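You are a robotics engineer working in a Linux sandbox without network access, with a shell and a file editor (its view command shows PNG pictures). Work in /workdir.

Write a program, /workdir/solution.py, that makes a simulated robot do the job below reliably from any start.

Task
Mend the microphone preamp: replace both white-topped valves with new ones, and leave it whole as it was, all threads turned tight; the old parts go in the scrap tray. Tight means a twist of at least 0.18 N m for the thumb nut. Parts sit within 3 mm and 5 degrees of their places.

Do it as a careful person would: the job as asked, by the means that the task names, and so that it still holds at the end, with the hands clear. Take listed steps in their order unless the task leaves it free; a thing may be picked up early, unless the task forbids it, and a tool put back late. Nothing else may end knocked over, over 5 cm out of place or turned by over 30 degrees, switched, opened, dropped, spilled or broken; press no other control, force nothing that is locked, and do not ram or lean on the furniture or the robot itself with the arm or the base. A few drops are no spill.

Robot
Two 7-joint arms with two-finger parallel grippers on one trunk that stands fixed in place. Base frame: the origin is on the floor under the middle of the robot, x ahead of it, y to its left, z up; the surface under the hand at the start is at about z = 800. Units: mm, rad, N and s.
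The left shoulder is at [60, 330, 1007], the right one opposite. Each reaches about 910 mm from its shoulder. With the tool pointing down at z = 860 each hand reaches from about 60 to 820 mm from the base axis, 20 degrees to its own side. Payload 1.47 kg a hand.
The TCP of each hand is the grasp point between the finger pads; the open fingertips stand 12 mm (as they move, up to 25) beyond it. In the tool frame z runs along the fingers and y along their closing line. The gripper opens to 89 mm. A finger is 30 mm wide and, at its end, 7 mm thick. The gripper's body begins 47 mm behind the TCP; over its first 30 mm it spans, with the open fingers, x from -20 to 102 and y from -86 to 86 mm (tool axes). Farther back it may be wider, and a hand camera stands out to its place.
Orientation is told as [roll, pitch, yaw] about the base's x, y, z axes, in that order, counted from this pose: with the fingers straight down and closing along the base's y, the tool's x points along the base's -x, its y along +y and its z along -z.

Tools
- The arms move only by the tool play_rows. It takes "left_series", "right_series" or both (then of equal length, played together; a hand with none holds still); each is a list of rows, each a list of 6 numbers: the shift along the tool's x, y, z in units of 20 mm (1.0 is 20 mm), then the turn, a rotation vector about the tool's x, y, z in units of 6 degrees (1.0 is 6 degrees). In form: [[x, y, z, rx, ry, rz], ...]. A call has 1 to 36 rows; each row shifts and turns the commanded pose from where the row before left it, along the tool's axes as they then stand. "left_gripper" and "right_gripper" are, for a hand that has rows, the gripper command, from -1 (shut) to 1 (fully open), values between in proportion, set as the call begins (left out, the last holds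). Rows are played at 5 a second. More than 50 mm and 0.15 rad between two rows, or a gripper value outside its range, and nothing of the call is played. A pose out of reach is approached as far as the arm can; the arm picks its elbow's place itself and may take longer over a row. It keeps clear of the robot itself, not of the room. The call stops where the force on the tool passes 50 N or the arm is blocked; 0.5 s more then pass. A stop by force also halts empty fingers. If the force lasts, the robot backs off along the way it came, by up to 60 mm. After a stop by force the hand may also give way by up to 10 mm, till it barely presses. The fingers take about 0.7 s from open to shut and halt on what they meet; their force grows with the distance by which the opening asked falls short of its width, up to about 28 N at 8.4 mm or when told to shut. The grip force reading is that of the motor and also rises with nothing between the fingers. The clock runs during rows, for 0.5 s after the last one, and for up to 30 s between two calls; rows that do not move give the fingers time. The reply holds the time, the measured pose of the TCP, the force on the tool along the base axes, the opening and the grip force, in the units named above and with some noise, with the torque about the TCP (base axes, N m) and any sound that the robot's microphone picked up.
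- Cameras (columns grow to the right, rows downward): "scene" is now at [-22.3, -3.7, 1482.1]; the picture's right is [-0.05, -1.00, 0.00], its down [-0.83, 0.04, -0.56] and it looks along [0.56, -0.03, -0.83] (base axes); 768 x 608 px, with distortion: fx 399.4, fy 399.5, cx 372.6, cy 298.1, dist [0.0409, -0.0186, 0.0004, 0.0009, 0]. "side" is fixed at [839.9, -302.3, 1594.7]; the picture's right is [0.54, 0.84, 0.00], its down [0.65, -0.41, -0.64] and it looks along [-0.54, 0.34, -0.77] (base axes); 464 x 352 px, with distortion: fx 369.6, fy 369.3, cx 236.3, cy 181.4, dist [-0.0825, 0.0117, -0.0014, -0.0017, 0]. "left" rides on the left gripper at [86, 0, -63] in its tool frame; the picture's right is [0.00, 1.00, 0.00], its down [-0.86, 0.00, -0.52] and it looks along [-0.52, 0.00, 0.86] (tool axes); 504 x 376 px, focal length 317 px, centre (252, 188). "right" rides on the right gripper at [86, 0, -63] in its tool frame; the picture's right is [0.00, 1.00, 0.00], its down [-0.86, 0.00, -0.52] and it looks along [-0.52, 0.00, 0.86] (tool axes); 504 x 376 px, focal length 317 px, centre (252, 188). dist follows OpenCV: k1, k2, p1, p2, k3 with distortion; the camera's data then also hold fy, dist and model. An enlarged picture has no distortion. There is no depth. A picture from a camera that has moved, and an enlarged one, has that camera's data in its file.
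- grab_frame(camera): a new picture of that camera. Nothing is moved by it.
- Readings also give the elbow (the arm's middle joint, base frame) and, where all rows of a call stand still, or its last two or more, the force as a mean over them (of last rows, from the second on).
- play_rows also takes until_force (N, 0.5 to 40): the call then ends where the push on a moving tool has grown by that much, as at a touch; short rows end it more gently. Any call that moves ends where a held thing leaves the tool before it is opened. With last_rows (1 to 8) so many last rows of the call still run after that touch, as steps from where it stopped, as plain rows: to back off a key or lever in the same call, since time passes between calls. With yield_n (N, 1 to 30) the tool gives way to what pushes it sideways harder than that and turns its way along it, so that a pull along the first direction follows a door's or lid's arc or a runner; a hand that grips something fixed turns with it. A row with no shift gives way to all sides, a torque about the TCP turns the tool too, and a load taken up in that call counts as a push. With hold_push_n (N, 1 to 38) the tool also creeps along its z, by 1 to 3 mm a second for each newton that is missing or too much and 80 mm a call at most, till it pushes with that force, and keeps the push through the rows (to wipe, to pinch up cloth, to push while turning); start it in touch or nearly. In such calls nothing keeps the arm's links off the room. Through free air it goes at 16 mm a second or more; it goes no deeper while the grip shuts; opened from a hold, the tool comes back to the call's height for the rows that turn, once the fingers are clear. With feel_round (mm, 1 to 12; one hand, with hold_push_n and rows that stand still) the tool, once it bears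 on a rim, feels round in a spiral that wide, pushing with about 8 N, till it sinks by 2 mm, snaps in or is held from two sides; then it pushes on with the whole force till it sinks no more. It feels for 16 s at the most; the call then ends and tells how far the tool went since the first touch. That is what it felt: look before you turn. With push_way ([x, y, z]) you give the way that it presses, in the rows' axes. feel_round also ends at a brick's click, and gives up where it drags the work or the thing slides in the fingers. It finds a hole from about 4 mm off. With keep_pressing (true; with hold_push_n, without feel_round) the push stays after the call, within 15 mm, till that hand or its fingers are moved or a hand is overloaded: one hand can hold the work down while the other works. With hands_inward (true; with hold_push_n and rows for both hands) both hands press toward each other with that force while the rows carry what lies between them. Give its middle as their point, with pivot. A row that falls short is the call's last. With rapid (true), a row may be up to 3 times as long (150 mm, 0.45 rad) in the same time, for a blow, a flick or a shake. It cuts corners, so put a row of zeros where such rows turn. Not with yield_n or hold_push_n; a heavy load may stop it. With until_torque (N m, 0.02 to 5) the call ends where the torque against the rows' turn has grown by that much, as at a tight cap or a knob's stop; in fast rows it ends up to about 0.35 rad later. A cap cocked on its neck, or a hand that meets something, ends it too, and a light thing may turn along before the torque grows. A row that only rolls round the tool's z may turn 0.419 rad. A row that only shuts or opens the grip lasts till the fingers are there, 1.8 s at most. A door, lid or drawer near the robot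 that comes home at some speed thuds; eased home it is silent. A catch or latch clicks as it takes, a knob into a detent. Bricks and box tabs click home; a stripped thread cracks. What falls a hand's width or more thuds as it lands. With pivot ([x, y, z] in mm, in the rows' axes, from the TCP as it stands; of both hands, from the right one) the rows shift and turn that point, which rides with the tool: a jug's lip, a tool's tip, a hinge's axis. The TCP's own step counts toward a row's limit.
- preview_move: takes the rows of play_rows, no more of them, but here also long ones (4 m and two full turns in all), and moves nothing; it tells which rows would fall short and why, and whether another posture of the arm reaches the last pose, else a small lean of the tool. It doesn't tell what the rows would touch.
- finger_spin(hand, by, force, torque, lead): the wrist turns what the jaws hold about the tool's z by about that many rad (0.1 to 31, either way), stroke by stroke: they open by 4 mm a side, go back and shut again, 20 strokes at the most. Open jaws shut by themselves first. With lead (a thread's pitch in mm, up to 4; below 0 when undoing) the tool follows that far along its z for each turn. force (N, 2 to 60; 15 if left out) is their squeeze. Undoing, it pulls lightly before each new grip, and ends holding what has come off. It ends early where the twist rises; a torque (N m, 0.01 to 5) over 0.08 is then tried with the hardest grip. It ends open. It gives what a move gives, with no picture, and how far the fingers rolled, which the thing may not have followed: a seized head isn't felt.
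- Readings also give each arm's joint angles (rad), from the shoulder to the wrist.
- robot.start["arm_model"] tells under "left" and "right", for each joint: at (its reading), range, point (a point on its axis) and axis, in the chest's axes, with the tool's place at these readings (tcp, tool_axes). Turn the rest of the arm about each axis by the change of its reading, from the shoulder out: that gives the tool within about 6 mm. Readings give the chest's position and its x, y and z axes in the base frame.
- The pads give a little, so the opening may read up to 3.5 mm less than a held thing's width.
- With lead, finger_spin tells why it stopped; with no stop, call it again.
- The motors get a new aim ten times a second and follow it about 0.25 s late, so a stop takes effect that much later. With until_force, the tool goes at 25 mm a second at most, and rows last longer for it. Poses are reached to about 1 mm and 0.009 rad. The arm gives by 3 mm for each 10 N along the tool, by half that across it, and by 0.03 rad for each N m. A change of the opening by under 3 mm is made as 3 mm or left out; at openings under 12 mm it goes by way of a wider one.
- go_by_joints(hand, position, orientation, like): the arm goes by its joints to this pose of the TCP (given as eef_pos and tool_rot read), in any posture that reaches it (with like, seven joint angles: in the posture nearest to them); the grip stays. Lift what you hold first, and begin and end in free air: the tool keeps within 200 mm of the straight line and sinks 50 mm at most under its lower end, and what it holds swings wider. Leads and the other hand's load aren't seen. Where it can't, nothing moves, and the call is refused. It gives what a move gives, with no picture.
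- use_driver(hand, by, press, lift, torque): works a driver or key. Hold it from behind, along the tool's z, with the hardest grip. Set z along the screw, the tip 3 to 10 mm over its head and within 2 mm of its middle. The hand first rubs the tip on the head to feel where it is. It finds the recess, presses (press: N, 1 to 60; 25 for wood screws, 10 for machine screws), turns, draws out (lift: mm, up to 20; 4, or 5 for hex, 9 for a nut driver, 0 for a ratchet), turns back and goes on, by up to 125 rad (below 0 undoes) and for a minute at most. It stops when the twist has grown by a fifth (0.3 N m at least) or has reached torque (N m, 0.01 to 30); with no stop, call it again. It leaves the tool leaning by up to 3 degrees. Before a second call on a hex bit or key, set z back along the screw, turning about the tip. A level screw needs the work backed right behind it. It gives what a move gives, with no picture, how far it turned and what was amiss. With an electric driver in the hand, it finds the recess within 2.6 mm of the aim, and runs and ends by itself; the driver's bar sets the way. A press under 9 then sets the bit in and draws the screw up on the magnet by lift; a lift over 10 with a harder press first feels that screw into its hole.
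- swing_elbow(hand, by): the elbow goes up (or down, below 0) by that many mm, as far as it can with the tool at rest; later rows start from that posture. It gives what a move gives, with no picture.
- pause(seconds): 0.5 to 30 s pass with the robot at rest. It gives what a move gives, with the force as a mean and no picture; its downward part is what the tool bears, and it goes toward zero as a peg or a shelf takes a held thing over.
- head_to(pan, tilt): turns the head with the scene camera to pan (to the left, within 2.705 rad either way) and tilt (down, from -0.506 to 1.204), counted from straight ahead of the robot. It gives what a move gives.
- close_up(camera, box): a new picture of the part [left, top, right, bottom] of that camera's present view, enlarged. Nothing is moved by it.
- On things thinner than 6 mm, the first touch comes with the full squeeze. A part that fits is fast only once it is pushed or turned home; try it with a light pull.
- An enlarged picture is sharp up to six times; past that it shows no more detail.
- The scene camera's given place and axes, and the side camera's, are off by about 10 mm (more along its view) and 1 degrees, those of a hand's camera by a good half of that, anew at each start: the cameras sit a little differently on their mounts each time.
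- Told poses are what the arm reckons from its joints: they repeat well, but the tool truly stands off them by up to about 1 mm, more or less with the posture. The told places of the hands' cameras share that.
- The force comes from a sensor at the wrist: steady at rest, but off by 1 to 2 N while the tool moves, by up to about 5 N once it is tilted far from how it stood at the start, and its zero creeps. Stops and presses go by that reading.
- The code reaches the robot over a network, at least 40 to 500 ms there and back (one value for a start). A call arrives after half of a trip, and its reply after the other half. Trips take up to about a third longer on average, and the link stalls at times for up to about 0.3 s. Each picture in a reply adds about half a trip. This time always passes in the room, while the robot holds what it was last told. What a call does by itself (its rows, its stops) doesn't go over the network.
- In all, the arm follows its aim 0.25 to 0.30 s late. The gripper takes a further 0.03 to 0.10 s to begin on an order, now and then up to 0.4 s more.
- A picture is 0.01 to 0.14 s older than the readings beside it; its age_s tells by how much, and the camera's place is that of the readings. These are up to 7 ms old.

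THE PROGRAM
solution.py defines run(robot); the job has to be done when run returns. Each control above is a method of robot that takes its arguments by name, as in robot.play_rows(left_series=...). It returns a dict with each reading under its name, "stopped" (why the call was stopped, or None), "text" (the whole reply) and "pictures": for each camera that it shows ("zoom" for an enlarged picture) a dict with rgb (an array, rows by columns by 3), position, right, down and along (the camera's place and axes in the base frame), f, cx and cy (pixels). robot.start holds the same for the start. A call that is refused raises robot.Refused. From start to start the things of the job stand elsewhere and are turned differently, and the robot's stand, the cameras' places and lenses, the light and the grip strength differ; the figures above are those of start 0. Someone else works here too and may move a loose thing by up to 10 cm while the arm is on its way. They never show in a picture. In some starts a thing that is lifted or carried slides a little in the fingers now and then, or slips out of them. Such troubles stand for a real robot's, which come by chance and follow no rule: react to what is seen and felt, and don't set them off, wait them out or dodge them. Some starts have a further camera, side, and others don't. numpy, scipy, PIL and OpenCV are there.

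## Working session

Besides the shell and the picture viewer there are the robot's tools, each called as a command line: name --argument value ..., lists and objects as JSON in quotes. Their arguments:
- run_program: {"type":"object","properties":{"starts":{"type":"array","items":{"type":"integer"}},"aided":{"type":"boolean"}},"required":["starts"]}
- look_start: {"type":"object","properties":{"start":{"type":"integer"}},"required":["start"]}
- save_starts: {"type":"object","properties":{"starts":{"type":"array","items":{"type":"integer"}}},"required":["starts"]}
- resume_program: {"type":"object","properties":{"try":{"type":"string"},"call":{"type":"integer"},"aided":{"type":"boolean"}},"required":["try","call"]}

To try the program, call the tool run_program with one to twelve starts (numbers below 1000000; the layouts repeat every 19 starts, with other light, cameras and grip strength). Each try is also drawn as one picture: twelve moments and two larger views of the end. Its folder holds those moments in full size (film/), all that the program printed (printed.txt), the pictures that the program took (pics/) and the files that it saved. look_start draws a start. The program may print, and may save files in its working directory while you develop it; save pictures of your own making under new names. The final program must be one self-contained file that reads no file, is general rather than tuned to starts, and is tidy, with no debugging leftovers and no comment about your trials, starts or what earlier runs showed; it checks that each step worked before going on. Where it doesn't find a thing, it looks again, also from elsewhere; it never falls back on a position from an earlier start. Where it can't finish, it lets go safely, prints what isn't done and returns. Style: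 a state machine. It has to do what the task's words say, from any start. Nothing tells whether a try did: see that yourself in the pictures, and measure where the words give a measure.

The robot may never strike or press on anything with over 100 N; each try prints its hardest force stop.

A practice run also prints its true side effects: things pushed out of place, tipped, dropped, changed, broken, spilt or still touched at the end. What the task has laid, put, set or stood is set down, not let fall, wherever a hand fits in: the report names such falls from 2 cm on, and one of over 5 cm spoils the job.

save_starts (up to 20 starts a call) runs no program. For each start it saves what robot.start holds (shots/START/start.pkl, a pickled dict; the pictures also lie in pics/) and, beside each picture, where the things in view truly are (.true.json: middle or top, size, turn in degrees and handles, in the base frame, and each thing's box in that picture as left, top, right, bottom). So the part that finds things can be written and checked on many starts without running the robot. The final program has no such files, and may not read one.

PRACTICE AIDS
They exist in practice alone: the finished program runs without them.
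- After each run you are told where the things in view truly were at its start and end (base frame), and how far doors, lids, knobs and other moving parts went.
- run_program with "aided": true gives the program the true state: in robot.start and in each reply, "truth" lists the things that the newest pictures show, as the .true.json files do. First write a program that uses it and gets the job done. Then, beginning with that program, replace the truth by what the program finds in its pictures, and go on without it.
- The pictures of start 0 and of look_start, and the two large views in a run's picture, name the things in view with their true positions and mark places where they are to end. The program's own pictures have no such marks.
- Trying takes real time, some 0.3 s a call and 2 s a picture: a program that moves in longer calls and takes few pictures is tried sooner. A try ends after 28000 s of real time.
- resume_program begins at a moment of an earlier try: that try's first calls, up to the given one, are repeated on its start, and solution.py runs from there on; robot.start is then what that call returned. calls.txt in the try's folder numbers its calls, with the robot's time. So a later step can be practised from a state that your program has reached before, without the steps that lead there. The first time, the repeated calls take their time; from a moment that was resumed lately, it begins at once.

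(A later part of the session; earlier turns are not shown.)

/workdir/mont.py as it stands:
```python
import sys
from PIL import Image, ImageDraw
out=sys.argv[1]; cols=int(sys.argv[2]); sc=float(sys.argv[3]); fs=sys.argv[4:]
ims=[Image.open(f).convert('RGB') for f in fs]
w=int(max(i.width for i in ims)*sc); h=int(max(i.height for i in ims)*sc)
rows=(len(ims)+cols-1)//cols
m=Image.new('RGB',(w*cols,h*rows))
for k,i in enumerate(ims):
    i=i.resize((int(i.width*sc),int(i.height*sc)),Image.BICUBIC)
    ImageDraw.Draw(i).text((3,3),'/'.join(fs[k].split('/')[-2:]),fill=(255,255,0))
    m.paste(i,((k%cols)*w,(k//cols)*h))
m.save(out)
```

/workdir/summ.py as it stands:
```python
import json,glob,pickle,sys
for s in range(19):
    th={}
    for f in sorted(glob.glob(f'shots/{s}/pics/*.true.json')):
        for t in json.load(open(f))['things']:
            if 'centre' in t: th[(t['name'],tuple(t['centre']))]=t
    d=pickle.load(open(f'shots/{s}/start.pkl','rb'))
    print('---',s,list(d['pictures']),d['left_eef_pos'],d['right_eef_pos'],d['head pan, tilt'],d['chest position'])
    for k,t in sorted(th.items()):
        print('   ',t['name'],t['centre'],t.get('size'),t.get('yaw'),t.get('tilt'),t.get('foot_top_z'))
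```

View /workdir/v/o0.png

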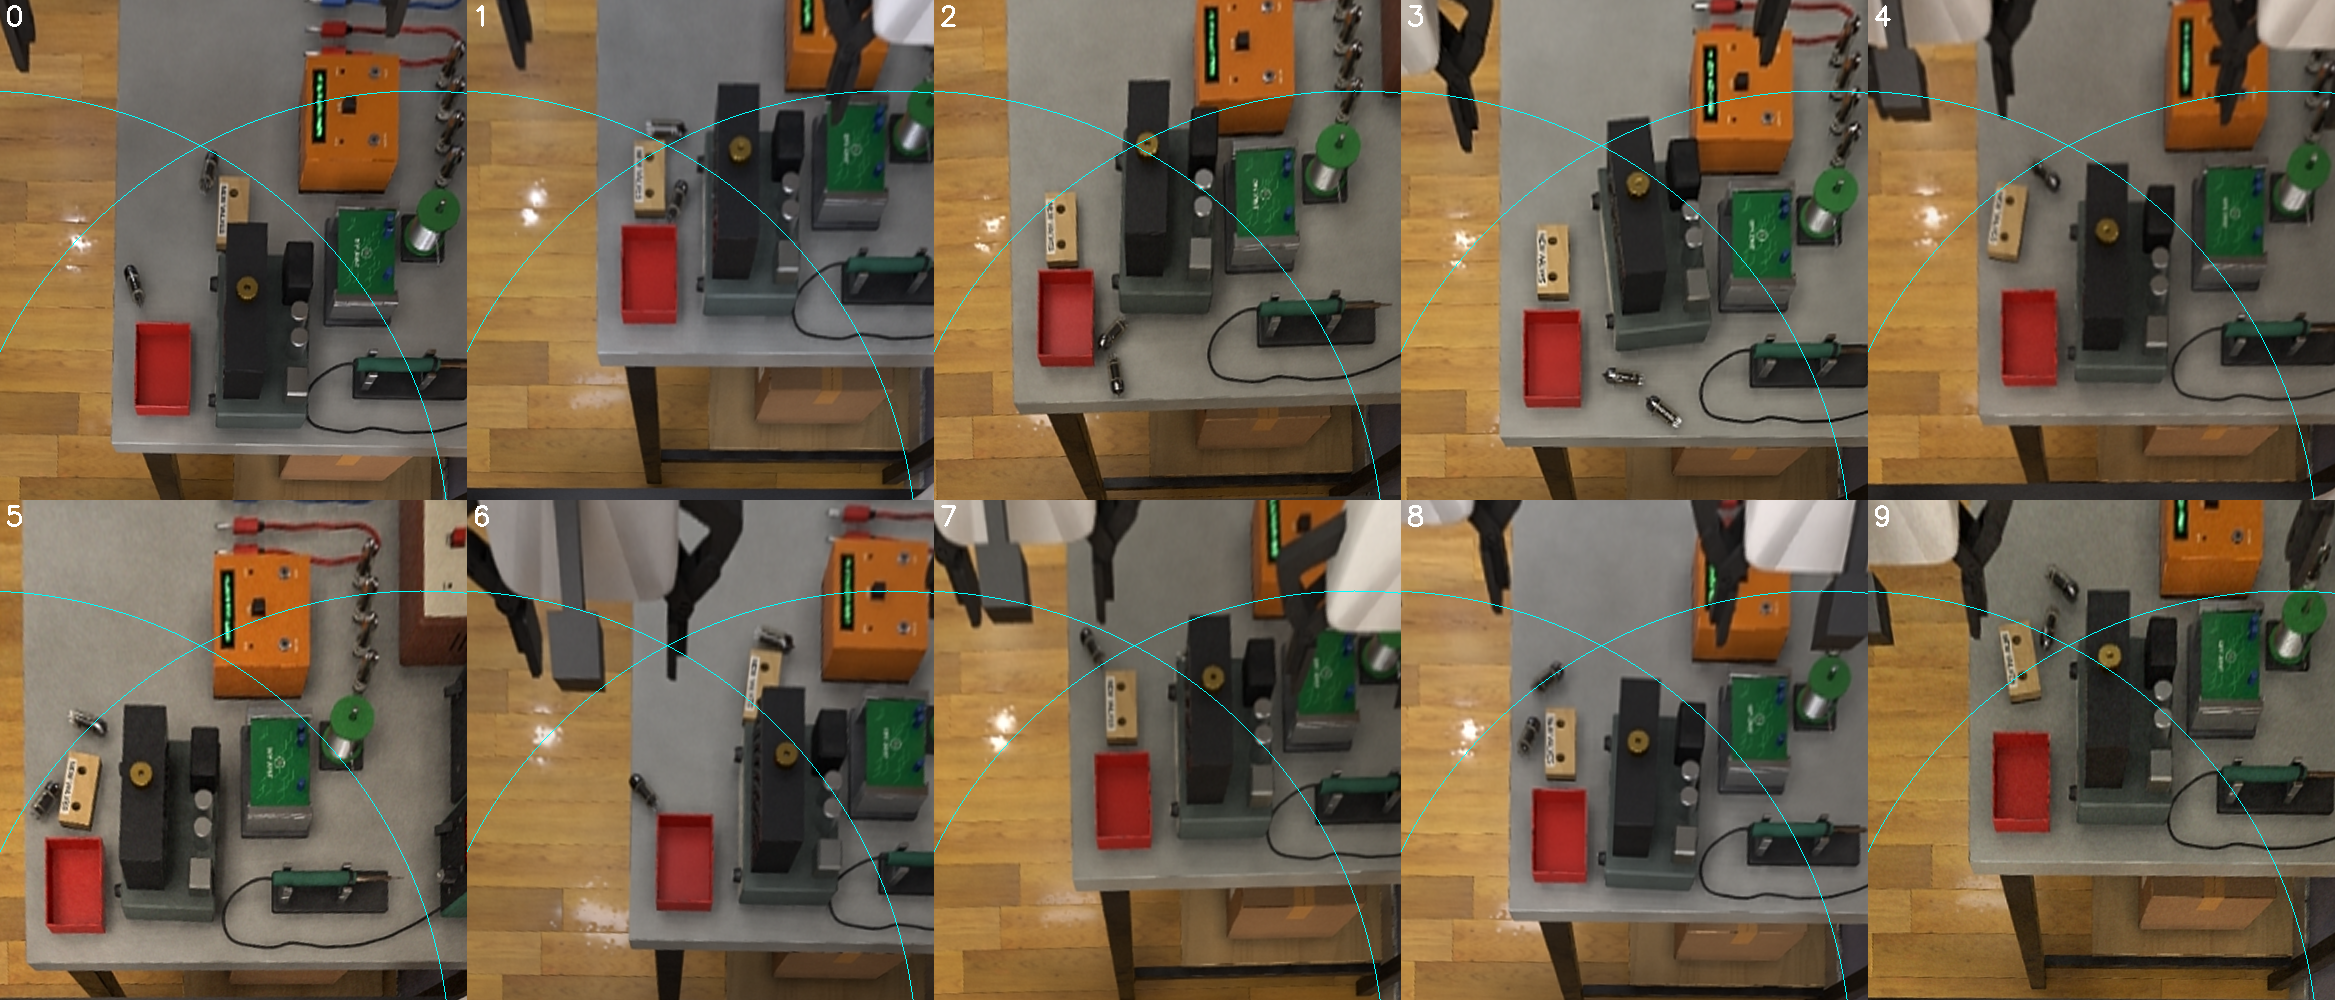

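View /workdir/v/o1.png

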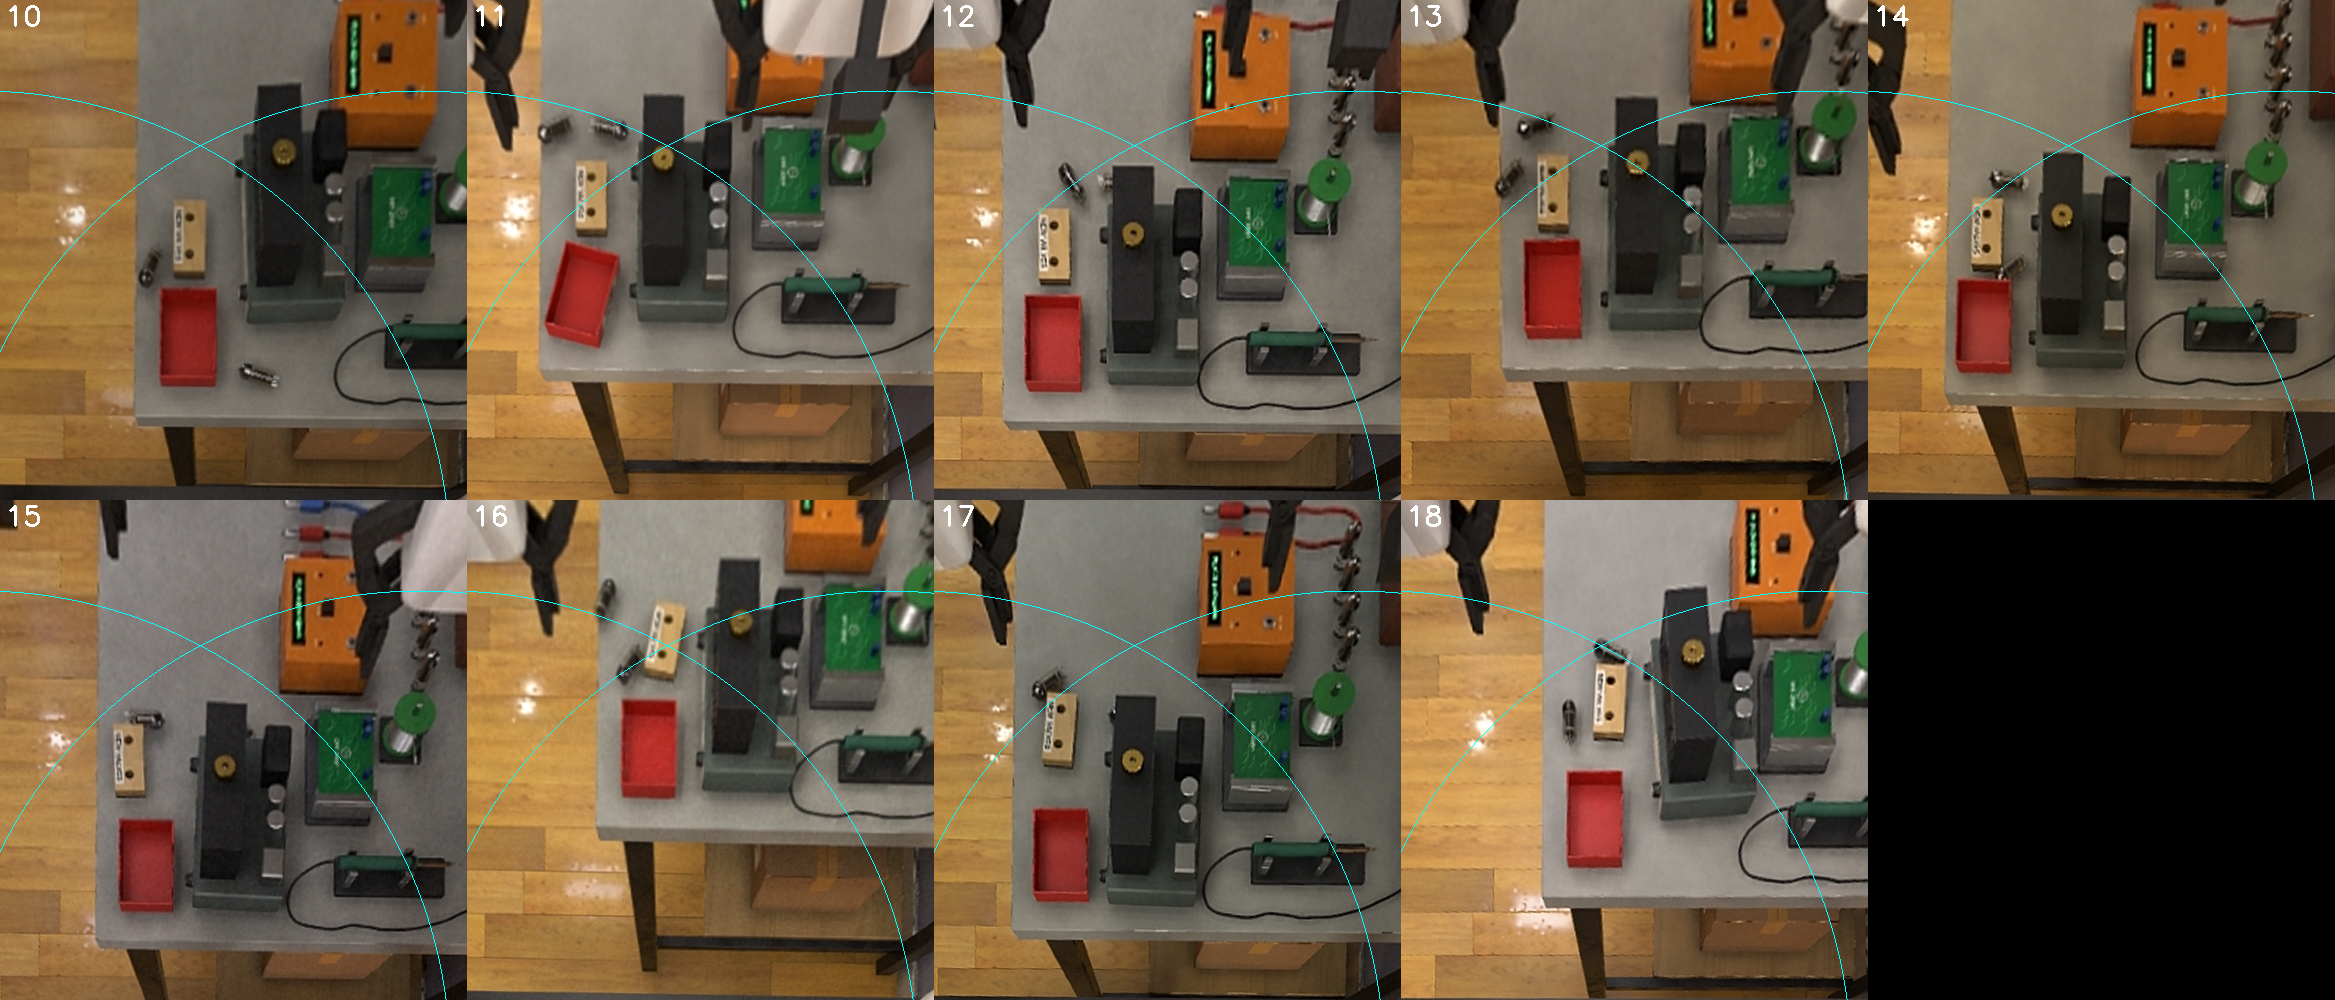

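```bash
cd /workdir; python3 summ.py 2>/dev/null | grep -E "^---|tray|holder \[[0-9.]+, -?[0-9.]+, 808|thumb| 90 \[" | grep -v "circuit" | cut -c1-110; python3 - <<'E'
import pickle
d=pickle.load(open('shots/0/start.pkl','rb'))
print(d.keys()); print(d['arm_model'])
E
```

```text
--- 0 ['scene', 'right', 'left', 'side'] [352.0, 172.1, 1210.0] [358.4, -158.1, 1222.9] [-0.047, 0.974] [-0.1,
    scrap tray [355.0, 70.0, 815.0] [125.0, 80.0, 30.0] 180.0 0 [800.0, 830.0]
    silver-topped valve [485.0, 115.0, 811.0] [22.0, 22.0, 60.0] 18.0 90 [800.0, 822.0]
    silver-topped valve [657.0, 7.0, 811.0] [22.0, 22.0, 60.0] -14.0 90 [800.0, 822.0]
    thumb nut [387.0, -44.0, 934.0] [27.0, 27.0, 15.0] -180.0 0 [927.0, 942.0]
--- 1 ['scene', 'right', 'left', 'side'] [364.3, 143.0, 1176.2] [345.7, -182.6, 1155.8] [-0.03, 0.88] [-0.1, -
    scrap tray [455.0, 20.0, 815.0] [125.0, 80.0, 30.0] 180.0 0 [800.0, 830.0]
    silver-topped valve [567.0, -21.0, 811.0] [22.0, 22.0, 60.0] -19.0 90 [800.0, 822.0]
    silver-topped valve [670.0, -5.0, 811.0] [22.0, 22.0, 60.0] -92.0 90 [800.0, 822.0]
    thumb nut [515.0, -94.0, 934.0] [27.0, 27.0, 15.0] 180.0 0 [927.0, 942.0]
--- 2 ['scene', 'right', 'left', 'side'] [342.0, 189.3, 1227.2] [361.5, -150.4, 1222.9] [0.11, 0.899] [0.1, -0
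    scrap tray [415.0, 114.0, 815.0] [125.0, 80.0, 30.0] -2.0 0 [800.0, 830.0]
    silver-topped valve [332.0, 44.0, 811.0] [22.0, 22.0, 60.0] -172.0 90 [800.0, 822.0]
    silver-topped valve [393.0, 47.0, 811.0] [22.0, 22.0, 60.0] 135.0 90 [800.0, 822.0]
    thumb nut [538.0, -4.0, 934.0] [27.0, 27.0, 15.0] 177.0 0 [927.0, 942.0]
--- 3 ['scene', 'right', 'left', 'side'] [360.3, 154.0, 1123.4] [360.1, -154.0, 1178.4] [0.028, 0.965] [0.1, -
    scrap tray [355.0, 70.0, 815.0] [125.0, 80.0, 30.0] 180.0 0 [800.0, 830.0]
    silver-topped valve [282.0, -88.0, 811.0] [22.0, 22.0, 60.0] 51.0 90 [800.0, 822.0]
    silver-topped valve [331.0, -32.0, 811.0] [22.0, 22.0, 60.0] 83.0 90 [800.0, 822.0]
    thumb nut [488.0, -42.0, 934.0] [27.0, 27.0, 15.0] -174.0 0 [927.0, 942.0]
    valve holder [500.0, 70.0, 808.0] [100.0, 45.0, 16.0] 180.0 0 [800.0, 816.0]
--- 4 ['scene', 'right', 'left', 'side'] [374.6, 114.5, 1125.2] [357.6, -159.3, 1134.0] [0.106, 1.0] [0.0, 0.1
    scrap tray [355.0, 70.0, 815.0] [125.0, 80.0, 30.0] 180.0 0 [800.0, 830.0]
    silver-topped valve [555.0, -57.0, 811.0] [22.0, 22.0, 60.0] -146.0 90 [800.0, 822.0]
    silver-topped valve [595.0, 47.0, 811.0] [22.0, 22.0, 60.0] -132.0 90 [800.0, 822.0]
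    thumb nut [409.0, -34.0, 934.0] [27.0, 27.0, 15.0] 179.0 0 [927.0, 942.0]
    valve holder [529.0, 102.0, 808.0] [100.0, 45.0, 16.0] 171.0 0 [800.0, 816.0]
--- 5 ['scene', 'right', 'left', 'side'] [297.3, 255.3, 1209.2] [457.8, -67.1, 1150.2] [0.113, 0.993] [0.0, 0.
    silver-topped valve [432.0, 214.0, 811.0] [22.0, 22.0, 60.0] -36.0 90 [800.0, 822.0]
    silver-topped valve [542.0, 150.0, 811.0] [22.0, 22.0, 60.0] -111.0 90 [800.0, 822.0]
    thumb nut [374.0, 61.0, 934.0] [27.0, 27.0, 15.0] 178.0 0 [927.0, 942.0]
--- 6 ['scene', 'right', 'left', 'side'] [318.1, 39.0, 1153.5] [321.2, -223.6, 1194.4] [-0.108, 0.935] [0.0, 0
    scrap tray [355.0, -30.0, 815.0] [125.0, 80.0, 30.0] 180.0 0 [800.0, 830.0]
    silver-topped valve [460.0, 28.0, 811.0] [22.0, 22.0, 60.0] 40.0 90 [800.0, 822.0]
    silver-topped valve [686.0, -158.0, 810.0] [22.0, 22.0, 60.0] -18.0 90 [795.0, 826.0]
    thumb nut [415.0, -144.0, 934.0] [27.0, 27.0, 15.0] 180.0 0 [927.0, 942.0]
--- 7 ['scene', 'right', 'left', 'side'] [384.7, 73.3, 1149.0] [348.1, -178.6, 1124.6] [-0.031, 0.878] [-0.0, 
    scrap tray [455.0, 20.0, 815.0] [125.0, 80.0, 30.0] 180.0 0 [800.0, 830.0]
    silver-topped valve [665.0, -92.0, 811.0] [22.0, 22.0, 60.0] -100.0 90 [800.0, 822.0]
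    silver-topped valve [689.0, 60.0, 811.0] [22.0, 22.0, 60.0] 28.0 90 [800.0, 822.0]
    thumb nut [515.0, -94.0, 934.0] [27.0, 27.0, 15.0] 180.0 0 [927.0, 942.0]
    valve holder [600.0, 20.0, 808.0] [100.0, 45.0, 16.0] 180.0 0 [800.0, 816.0]
--- 8 ['scene', 'right', 'left', 'side'] [369.3, 131.0, 1175.0] [367.9, -135.1, 1154.4] [-0.045, 0.929] [0.0, 
    scrap tray [405.0, 70.0, 815.0] [125.0, 80.0, 30.0] 180.0 0 [800.0, 830.0]
    silver-topped valve [560.0, 118.0, 811.0] [22.0, 22.0, 60.0] -23.0 90 [800.0, 822.0]
    silver-topped valve [648.0, 90.0, 811.0] [22.0, 22.0, 60.0] -51.0 90 [800.0, 822.0]
    thumb nut [446.0, -38.0, 934.0] [27.0, 27.0, 15.0] 177.0 0 [927.0, 942.0]
    valve holder [550.0, 70.0, 808.0] [100.0, 45.0, 16.0] 180.0 0 [800.0, 816.0]
--- 9 ['scene', 'right', 'left', 'side'] [370.8, 125.7, 1128.9] [341.9, -190.3, 1190.7] [0.038, 0.885] [-0.0, 
    scrap tray [455.0, 70.0, 815.0] [125.0, 80.0, 30.0] 180.0 0 [800.0, 830.0]
    silver-topped valve [682.0, 31.0, 810.0] [22.0, 22.0, 60.0] -105.0 90 [795.0, 826.0]
    silver-topped valve [744.0, 12.0, 811.0] [22.0, 22.0, 60.0] -130.0 90 [800.0, 822.0]
    thumb nut [515.0, -44.0, 934.0] [27.0, 27.0, 15.0] 180.0 0 [927.0, 942.0]
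    valve holder [633.0, 73.0, 808.0] [100.0, 45.0, 16.0] -170.0 0 [800.0, 816.0]
--- 10 ['scene', 'right', 'left', 'side'] [376.5, 106.1, 1210.2] [335.9, -201.4, 1200.0] [-0.009, 0.944] [-0.0
    scrap tray [355.0, 20.0, 815.0] [125.0, 80.0, 30.0] 180.0 0 [800.0, 830.0]
    silver-topped valve [305.0, -82.0, 811.0] [22.0, 22.0, 60.0] 73.0 90 [800.0, 822.0]
    silver-topped valve [458.0, 75.0, 811.0] [22.0, 22.0, 60.0] 156.0 90 [800.0, 822.0]
    thumb nut [496.0, -93.0, 934.0] [27.0, 27.0, 15.0] -177.0 0 [927.0, 942.0]
    valve holder [500.0, 20.0, 808.0] [100.0, 45.0, 16.0] 180.0 0 [800.0, 816.0]
--- 11 ['scene', 'right', 'left', 'side'] [347.6, 180.6, 1159.3] [378.9, -98.8, 1144.4] [0.105, 0.866] [0.0, -
    scrap tray [451.0, 131.0, 815.0] [125.0, 80.0, 30.0] -14.0 0 [800.0, 830.0]
    silver-topped valve [702.0, 174.0, 811.0] [22.0, 22.0, 60.0] 117.0 90 [800.0, 822.0]
    silver-topped valve [703.0, 95.0, 811.0] [22.0, 22.0, 60.0] -99.0 90 [800.0, 822.0]
    thumb nut [532.0, 14.0, 934.0] [27.0, 27.0, 15.0] 180.0 0 [927.0, 942.0]
    valve holder [600.0, 120.0, 808.0] [100.0, 45.0, 16.0] 180.0 0 [800.0, 816.0]
--- 12 ['scene', 'right', 'left', 'side'] [363.9, 143.2, 1133.6] [374.9, -113.3, 1161.8] [-0.007, 0.96] [-0.1,
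    scrap tray [355.0, 120.0, 815.0] [125.0, 80.0, 30.0] 180.0 0 [800.0, 830.0]
    silver-topped valve [590.0, 93.0, 811.0] [22.0, 22.0, 60.0] 32.0 90 [800.0, 822.0]
    silver-topped valve [592.0, 26.0, 811.0] [22.0, 22.0, 60.0] -91.0 90 [800.0, 822.0]
    thumb nut [415.0, 6.0, 934.0] [27.0, 27.0, 15.0] -180.0 0 [927.0, 942.0]
    valve holder [500.0, 120.0, 808.0] [100.0, 45.0, 16.0] -180.0 0 [800.0, 816.0]
--- 13 ['scene', 'right', 'left', 'side'] [371.5, 124.6, 1142.6] [348.5, -178.4, 1168.4] [-0.115, 0.883] [-0.2
    scrap tray [455.0, 70.0, 815.0] [125.0, 80.0, 30.0] 180.0 0 [800.0, 830.0]
    silver-topped valve [620.0, 132.0, 811.0] [22.0, 22.0, 60.0] 141.0 90 [800.0, 822.0]
    silver-topped valve [698.0, 93.0, 811.0] [22.0, 22.0, 60.0] 106.0 90 [800.0, 822.0]
    thumb nut [515.0, -44.0, 934.0] [27.0, 27.0, 15.0] 180.0 0 [927.0, 942.0]
    valve holder [600.0, 70.0, 808.0] [100.0, 45.0, 16.0] 180.0 0 [800.0, 816.0]
--- 14 ['scene', 'right', 'left', 'side'] [331.1, 208.6, 1138.5] [370.1, -127.5, 1216.2] [0.14, 0.93] [0.2, 0.
    scrap tray [394.0, 137.0, 815.0] [125.0, 80.0, 30.0] 180.0 0 [800.0, 830.0]
    silver-topped valve [484.0, 99.0, 811.0] [22.0, 22.0, 60.0] 131.0 90 [800.0, 822.0]
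    silver-topped valve [620.0, 105.0, 811.0] [22.0, 22.0, 60.0] 83.0 90 [800.0, 822.0]
    thumb nut [453.0, 22.0, 934.0] [27.0, 27.0, 15.0] 180.0 0 [927.0, 942.0]
    valve holder [539.0, 136.0, 808.0] [100.0, 45.0, 16.0] 180.0 0 [800.0, 816.0]
--- 15 ['scene', 'right', 'left', 'side'] [376.9, 106.3, 1193.8] [345.7, -183.0, 1145.6] [-0.014, 0.963] [0.1,
    scrap tray [355.0, 70.0, 815.0] [125.0, 80.0, 30.0] 180.0 0 [800.0, 830.0]
    silver-topped valve [571.0, -72.0, 811.0] [22.0, 22.0, 60.0] 37.0 90 [800.0, 822.0]
    silver-topped valve [580.0, 75.0, 811.0] [22.0, 22.0, 60.0] -5.0 90 [800.0, 822.0]
    thumb nut [410.0, -37.0, 934.0] [27.0, 27.0, 15.0] 178.0 0 [927.0, 942.0]
--- 16 ['scene', 'right', 'left', 'side'] [366.6, 137.7, 1139.6] [348.0, -179.9, 1220.5] [-0.017, 0.84] [0.0, 
    scrap tray [505.0, 20.0, 815.0] [125.0, 80.0, 30.0] 180.0 0 [800.0, 830.0]
    silver-topped valve [633.0, 49.0, 810.0] [22.0, 22.0, 60.0] 57.0 90 [797.0, 824.0]
    silver-topped valve [727.0, 88.0, 811.0] [22.0, 22.0, 60.0] -22.0 90 [800.0, 822.0]
    thumb nut [565.0, -94.0, 934.0] [27.0, 27.0, 15.0] 180.0 0 [927.0, 942.0]
--- 17 ['scene', 'right', 'left', 'side'] [357.3, 160.1, 1144.6] [364.5, -142.7, 1174.2] [-0.044, 0.977] [0.1,
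    scrap tray [355.0, 120.0, 815.0] [125.0, 80.0, 30.0] 180.0 0 [800.0, 830.0]
    silver-topped valve [561.0, 24.0, 811.0] [22.0, 22.0, 60.0] 72.0 90 [800.0, 822.0]
    silver-topped valve [615.0, 143.0, 811.0] [22.0, 22.0, 60.0] 127.0 90 [800.0, 822.0]
    thumb nut [401.0, 12.0, 934.0] [27.0, 27.0, 15.0] 178.0 0 [927.0, 942.0]
    valve holder [548.0, 125.0, 808.0] [100.0, 45.0, 16.0] 176.0 0 [800.0, 816.0]
--- 18 ['scene', 'right', 'left', 'side'] [363.3, 145.9, 1138.1] [338.7, -196.0, 1164.3] [-0.117, 0.892] [-0.1
    scrap tray [405.0, 20.0, 815.0] [125.0, 80.0, 30.0] 180.0 0 [800.0, 830.0]
    silver-topped valve [553.0, 58.0, 811.0] [22.0, 22.0, 60.0] 2.0 90 [800.0, 822.0]
    silver-topped valve [654.0, -4.0, 810.0] [22.0, 22.0, 60.0] -25.0 90 [797.0, 824.0]
    thumb nut [525.0, -102.0, 934.0] [27.0, 27.0, 15.0] -176.0 0 [927.0, 942.0]
dict_keys(['stopped', 'text', 'time', 'left_eef_pos', 'left_tool_rot', 'left_force', 'left_wrist_torque', 'left_gripper_width', 'left_grasp_force', 'left_joint angles', 'left_elbow', 'right_eef_pos', 'right_tool_rot', 'right_force', 'right_wrist_torque', 'right_gripper_width', 'right_grasp_force', 'right_joint angles', 'right_elbow', 'chest position', 'chest axes', 'head pan, tilt', 'pictures', 'arm_model'])
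{'left': {'at': [1.19764, -0.44017, -0.46216, 1.69402, -0.19862, 1.84028, -2.4213], 'range': [[-3.05433, 3.05433], [-2.02458, 2.05949], [-3.05433, 3.05433], [-0.05236, 3.15905], [-3.05433, 3.05433], [-1.65806, 3.10669], [-3.05433, 3.05433]], 'point': [[60.0, 330.0, 0.0], [60.0, 330.0, 0.0], [14.5, 446.3, 265.1], [51.8, 415.2, 285.1], [294.6, 222.3, 449.9], [294.6, 222.3, 449.9], [351.8, 172.1, 353.0]], 'axis': [[0.0, 0.0, -1.0], [0.9312, 0.3646, 0.0], [0.1554, -0.3968, -0.9047], [0.6865, 0.7019, -0.19], [-0.7241, 0.6358, -0.2674], [0.6598, 0.7515, 0.0002], [-0.001, 0.0007, 1.0]], 'slides': [False, False, False, False, False, False, False], 'tcp': [351.9, 172.0, 203.2], 'tool_axes': [[-1.0, 0.0002, -0.001], [0.0002, 1.0, -0.0007], [0.001, -0.0007, -1.0]]}, 'right': {'at': [1.16169, -0.36006, -0.44558, 1.60291, -0.15987, 1.86331, -2.44643], 'range': [[-3.05433, 3.05433], [-2.02458, 2.05949], [-3.05433, 3.05433], [-0.05236, 3.15905], [-3.05433, 3.05433], [-1.65806, 3.10669], [-3.05433, 3.05433]], 'point': [[60.0, -330.0, 0.0], [60.0, -330.0, 0.0], [18.9, -424.7, 274.2], [57.3, -393.0, 290.9], [300.2, -206.5, 462.7], [300.2, -206.5, 462.7], [358.6, -157.9, 365.6]], 'axis': [[0.0, 0.0, 1.0], [-0.9175, 0.3978, 0.0], [-0.1401, -0.3232, 0.9359], [-0.6674, 0.729, 0.1518], [0.7355, 0.6134, 0.2876], [-0.6404, 0.7681, -0.0006], [-0.0002, -0.0009, -1.0]], 'slides': [False, False, False, False, False, False, False], 'tcp': [358.5, -158.0, 215.8], 'tool_axes': [[-1.0, 0.0002, 0.0002], [0.0002, 1.0, -0.0009], [-0.0002, -0.0009, -1.0]]}}
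```

```bash
cd /workdir; for r in runs/*; do echo $r: $(ls $r | grep png | tr '\n' ' '); done; grep -n "spin\|rolled\|strokes" runs/003_start0/printed.txt | cut -c1-400 | head; cat runs/003_start0/calls.txt | cut -c1-150 | sed -n 20,36p
```

```text
runs/002_start0: film.png holder.png holder_z.png nut.png nut_z.png side1.png side2.png side2z.png valveA.png valveA_z.png valveB.png valveB_z.png
runs/003_start0: atnut.png film.png nutoff.png nutoff2.png
runs/004_start0: film.png g0.png g1.png sc.png side.png sidez.png sock.png sockz.png top.png topz.png topz2.png v0.png v1.png
runs/005_start0: film.png h0l.png h0r.png h0s.png h1l.png h1r.png h2l.png h2r.png h2s.png h2sz.png h3l.png h3r.png handa.png handb.png handza.png handzb.png pick0.png pick1.png pick2.png vtop.png vtopz.png
runs/006_start0: film.png v0.png v1z.png v2z.png
runs/007_start0: film.png
runs/008_start0: film.png
50:fingers rolled: -17.645
51:strokes: 7
52:{'stopped': None, 'time': 124.7, 'left_eef_pos': [387.3, -43.9, 956.3], 'left_tool_rot': [0.01, -0.009, -1.215], 'left_force': [0.3, -0.2, 0.0], 'left_mean force': [0.25, -0.19, -0.01], 'left_wrist_torque': [0.03, 0.03, 0.0], 'left_gripper_width': 40.7, 'left_grasp_force': 0.2, 'left_joint angles': [0.798, 0.091, 0.058, 1.967, -0.014, 1.072, 2.789], 'left_elbow': [113.0, 270.9, 1294.0], 'right_
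76:fingers rolled: -15.533
77:strokes: 6
78:{'stopped': None, 'time': 197.3, 'left_eef_pos': [387.6, -43.8, 957.6], 'left_tool_rot': [-0.002, 0.002, -1.384], 'left_force': [0.0, -0.2, 0.2], 'left_mean force': [0.08, -0.19, 0.18], 'left_wrist_torque': [0.03, -0.02, 0.0], 'left_gripper_width': 40.7, 'left_grasp_force': 0.0, 'left_joint angles': [0.611, 0.105, 0.25, 1.948, -0.03, 1.096, 2.63], 'left_elbow': [118.9, 273.1, 1292.9], 'right_ee
100:fingers rolled: -11.886
101:strokes: 8
103:{'stopped': 'it has come off its thread and is still held', 'time': 275.4, 'left_eef_pos': [386.7, -43.5, 963.4], 'left_tool_rot': [0.002, 0.003, 0.454], 'left_force': [0.3, -0.2, -0.5], 'left_wrist_torque': [0.03, 0.03, 0.01], 'left_gripper_width': 26.4, 'left_grasp_force': 28.0, 'left_joint angles': [0.356, 0.108, 0.515, 1.939, -0.056, 1.112, -1.794], 'left_elbow': [123.0, 278.9, 1293.0], 'r
20 39.5 s play_rows
21 40.6 s pause
22 42.3 s play_rows
23 44.5 s play_rows
24 45.5 s pause
25 47.1 s play_rows
26 49.0 s play_rows
27 50.4 s play_rows
28 50.4 s grab_frame
29 124.7 s finger_spin
30 197.3 s finger_spin
31 275.4 s finger_spin
32 275.5 s grab_frame
33 276.4 s play_rows
34 276.4 s grab_frame
```

```bash
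cd /workdir; R=runs; python3 mont.py v/m.png 4 1 $R/002_start0/nut_z.png $R/002_start0/valveA_z.png $R/002_start0/valveB_z.png $R/003_start0/nutoff2.png $R/004_start0/top.png $R/004_start0/topz.png $R/004_start0/sockz.png $R/004_start0/g0.png $R/005_start0/vtopz.png $R/005_start0/pick2.png $R/005_start0/h3r.png $R/005_start0/handza.png
```

```text
(no output)
```

View /workdir/v/m.png

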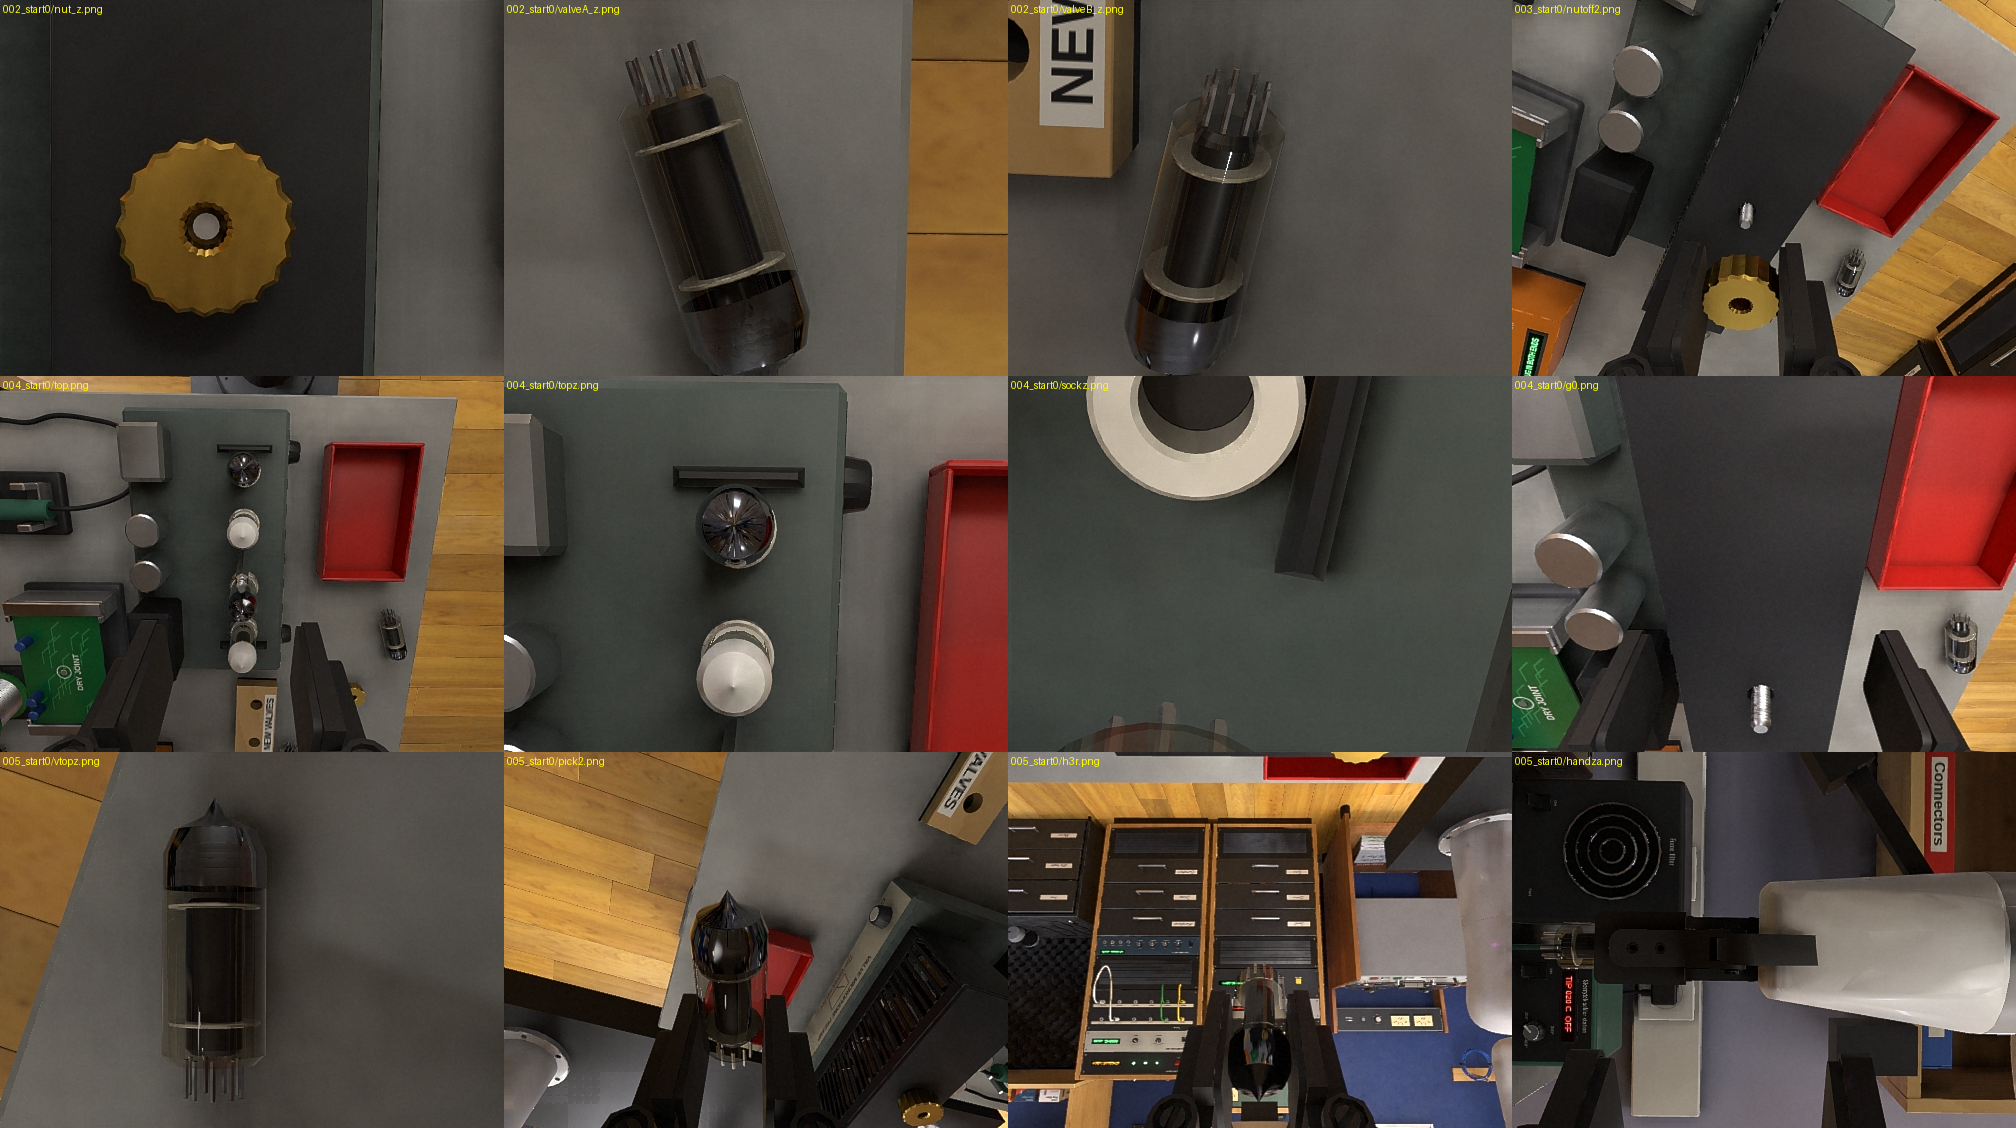

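```bash
cd /workdir; ls shots/5/pics; python3 mont.py v/m.png 3 1 shots/5/pics/*scene.png shots/6/pics/*scene.png shots/5/pics/*side.png; python3 - <<'E'
import json,glob
for f in glob.glob('/workdir/shots/5/pics/*.true.json'):
    for t in json.load(open(f))['things']:
        if 'centre' in t and t['centre'][1]<-230: print(t['name'],t['centre'],t.get('size'),t.get('yaw'),t.get('foot_top_z'))
E
```

```text
000_left.json
000_left.png
000_left.true.json
000_right.json
000_right.png
000_right.true.json
000_scene.json
000_scene.png
000_scene.true.json
000_side.json
000_side.png
000_side.true.json
preamp valve [600.0, -245.0, 826.0] [22.0, 22.0, 52.0] 180.0 [800.0, 852.0]
preamp valve [600.0, -245.0, 826.0] [22.0, 22.0, 52.0] 180.0 [800.0, 852.0]
preamp valve [600.0, -245.0, 826.0] [22.0, 22.0, 52.0] 180.0 [800.0, 852.0]
preamp valve [600.0, -245.0, 826.0] [22.0, 22.0, 52.0] 180.0 [800.0, 852.0]
```

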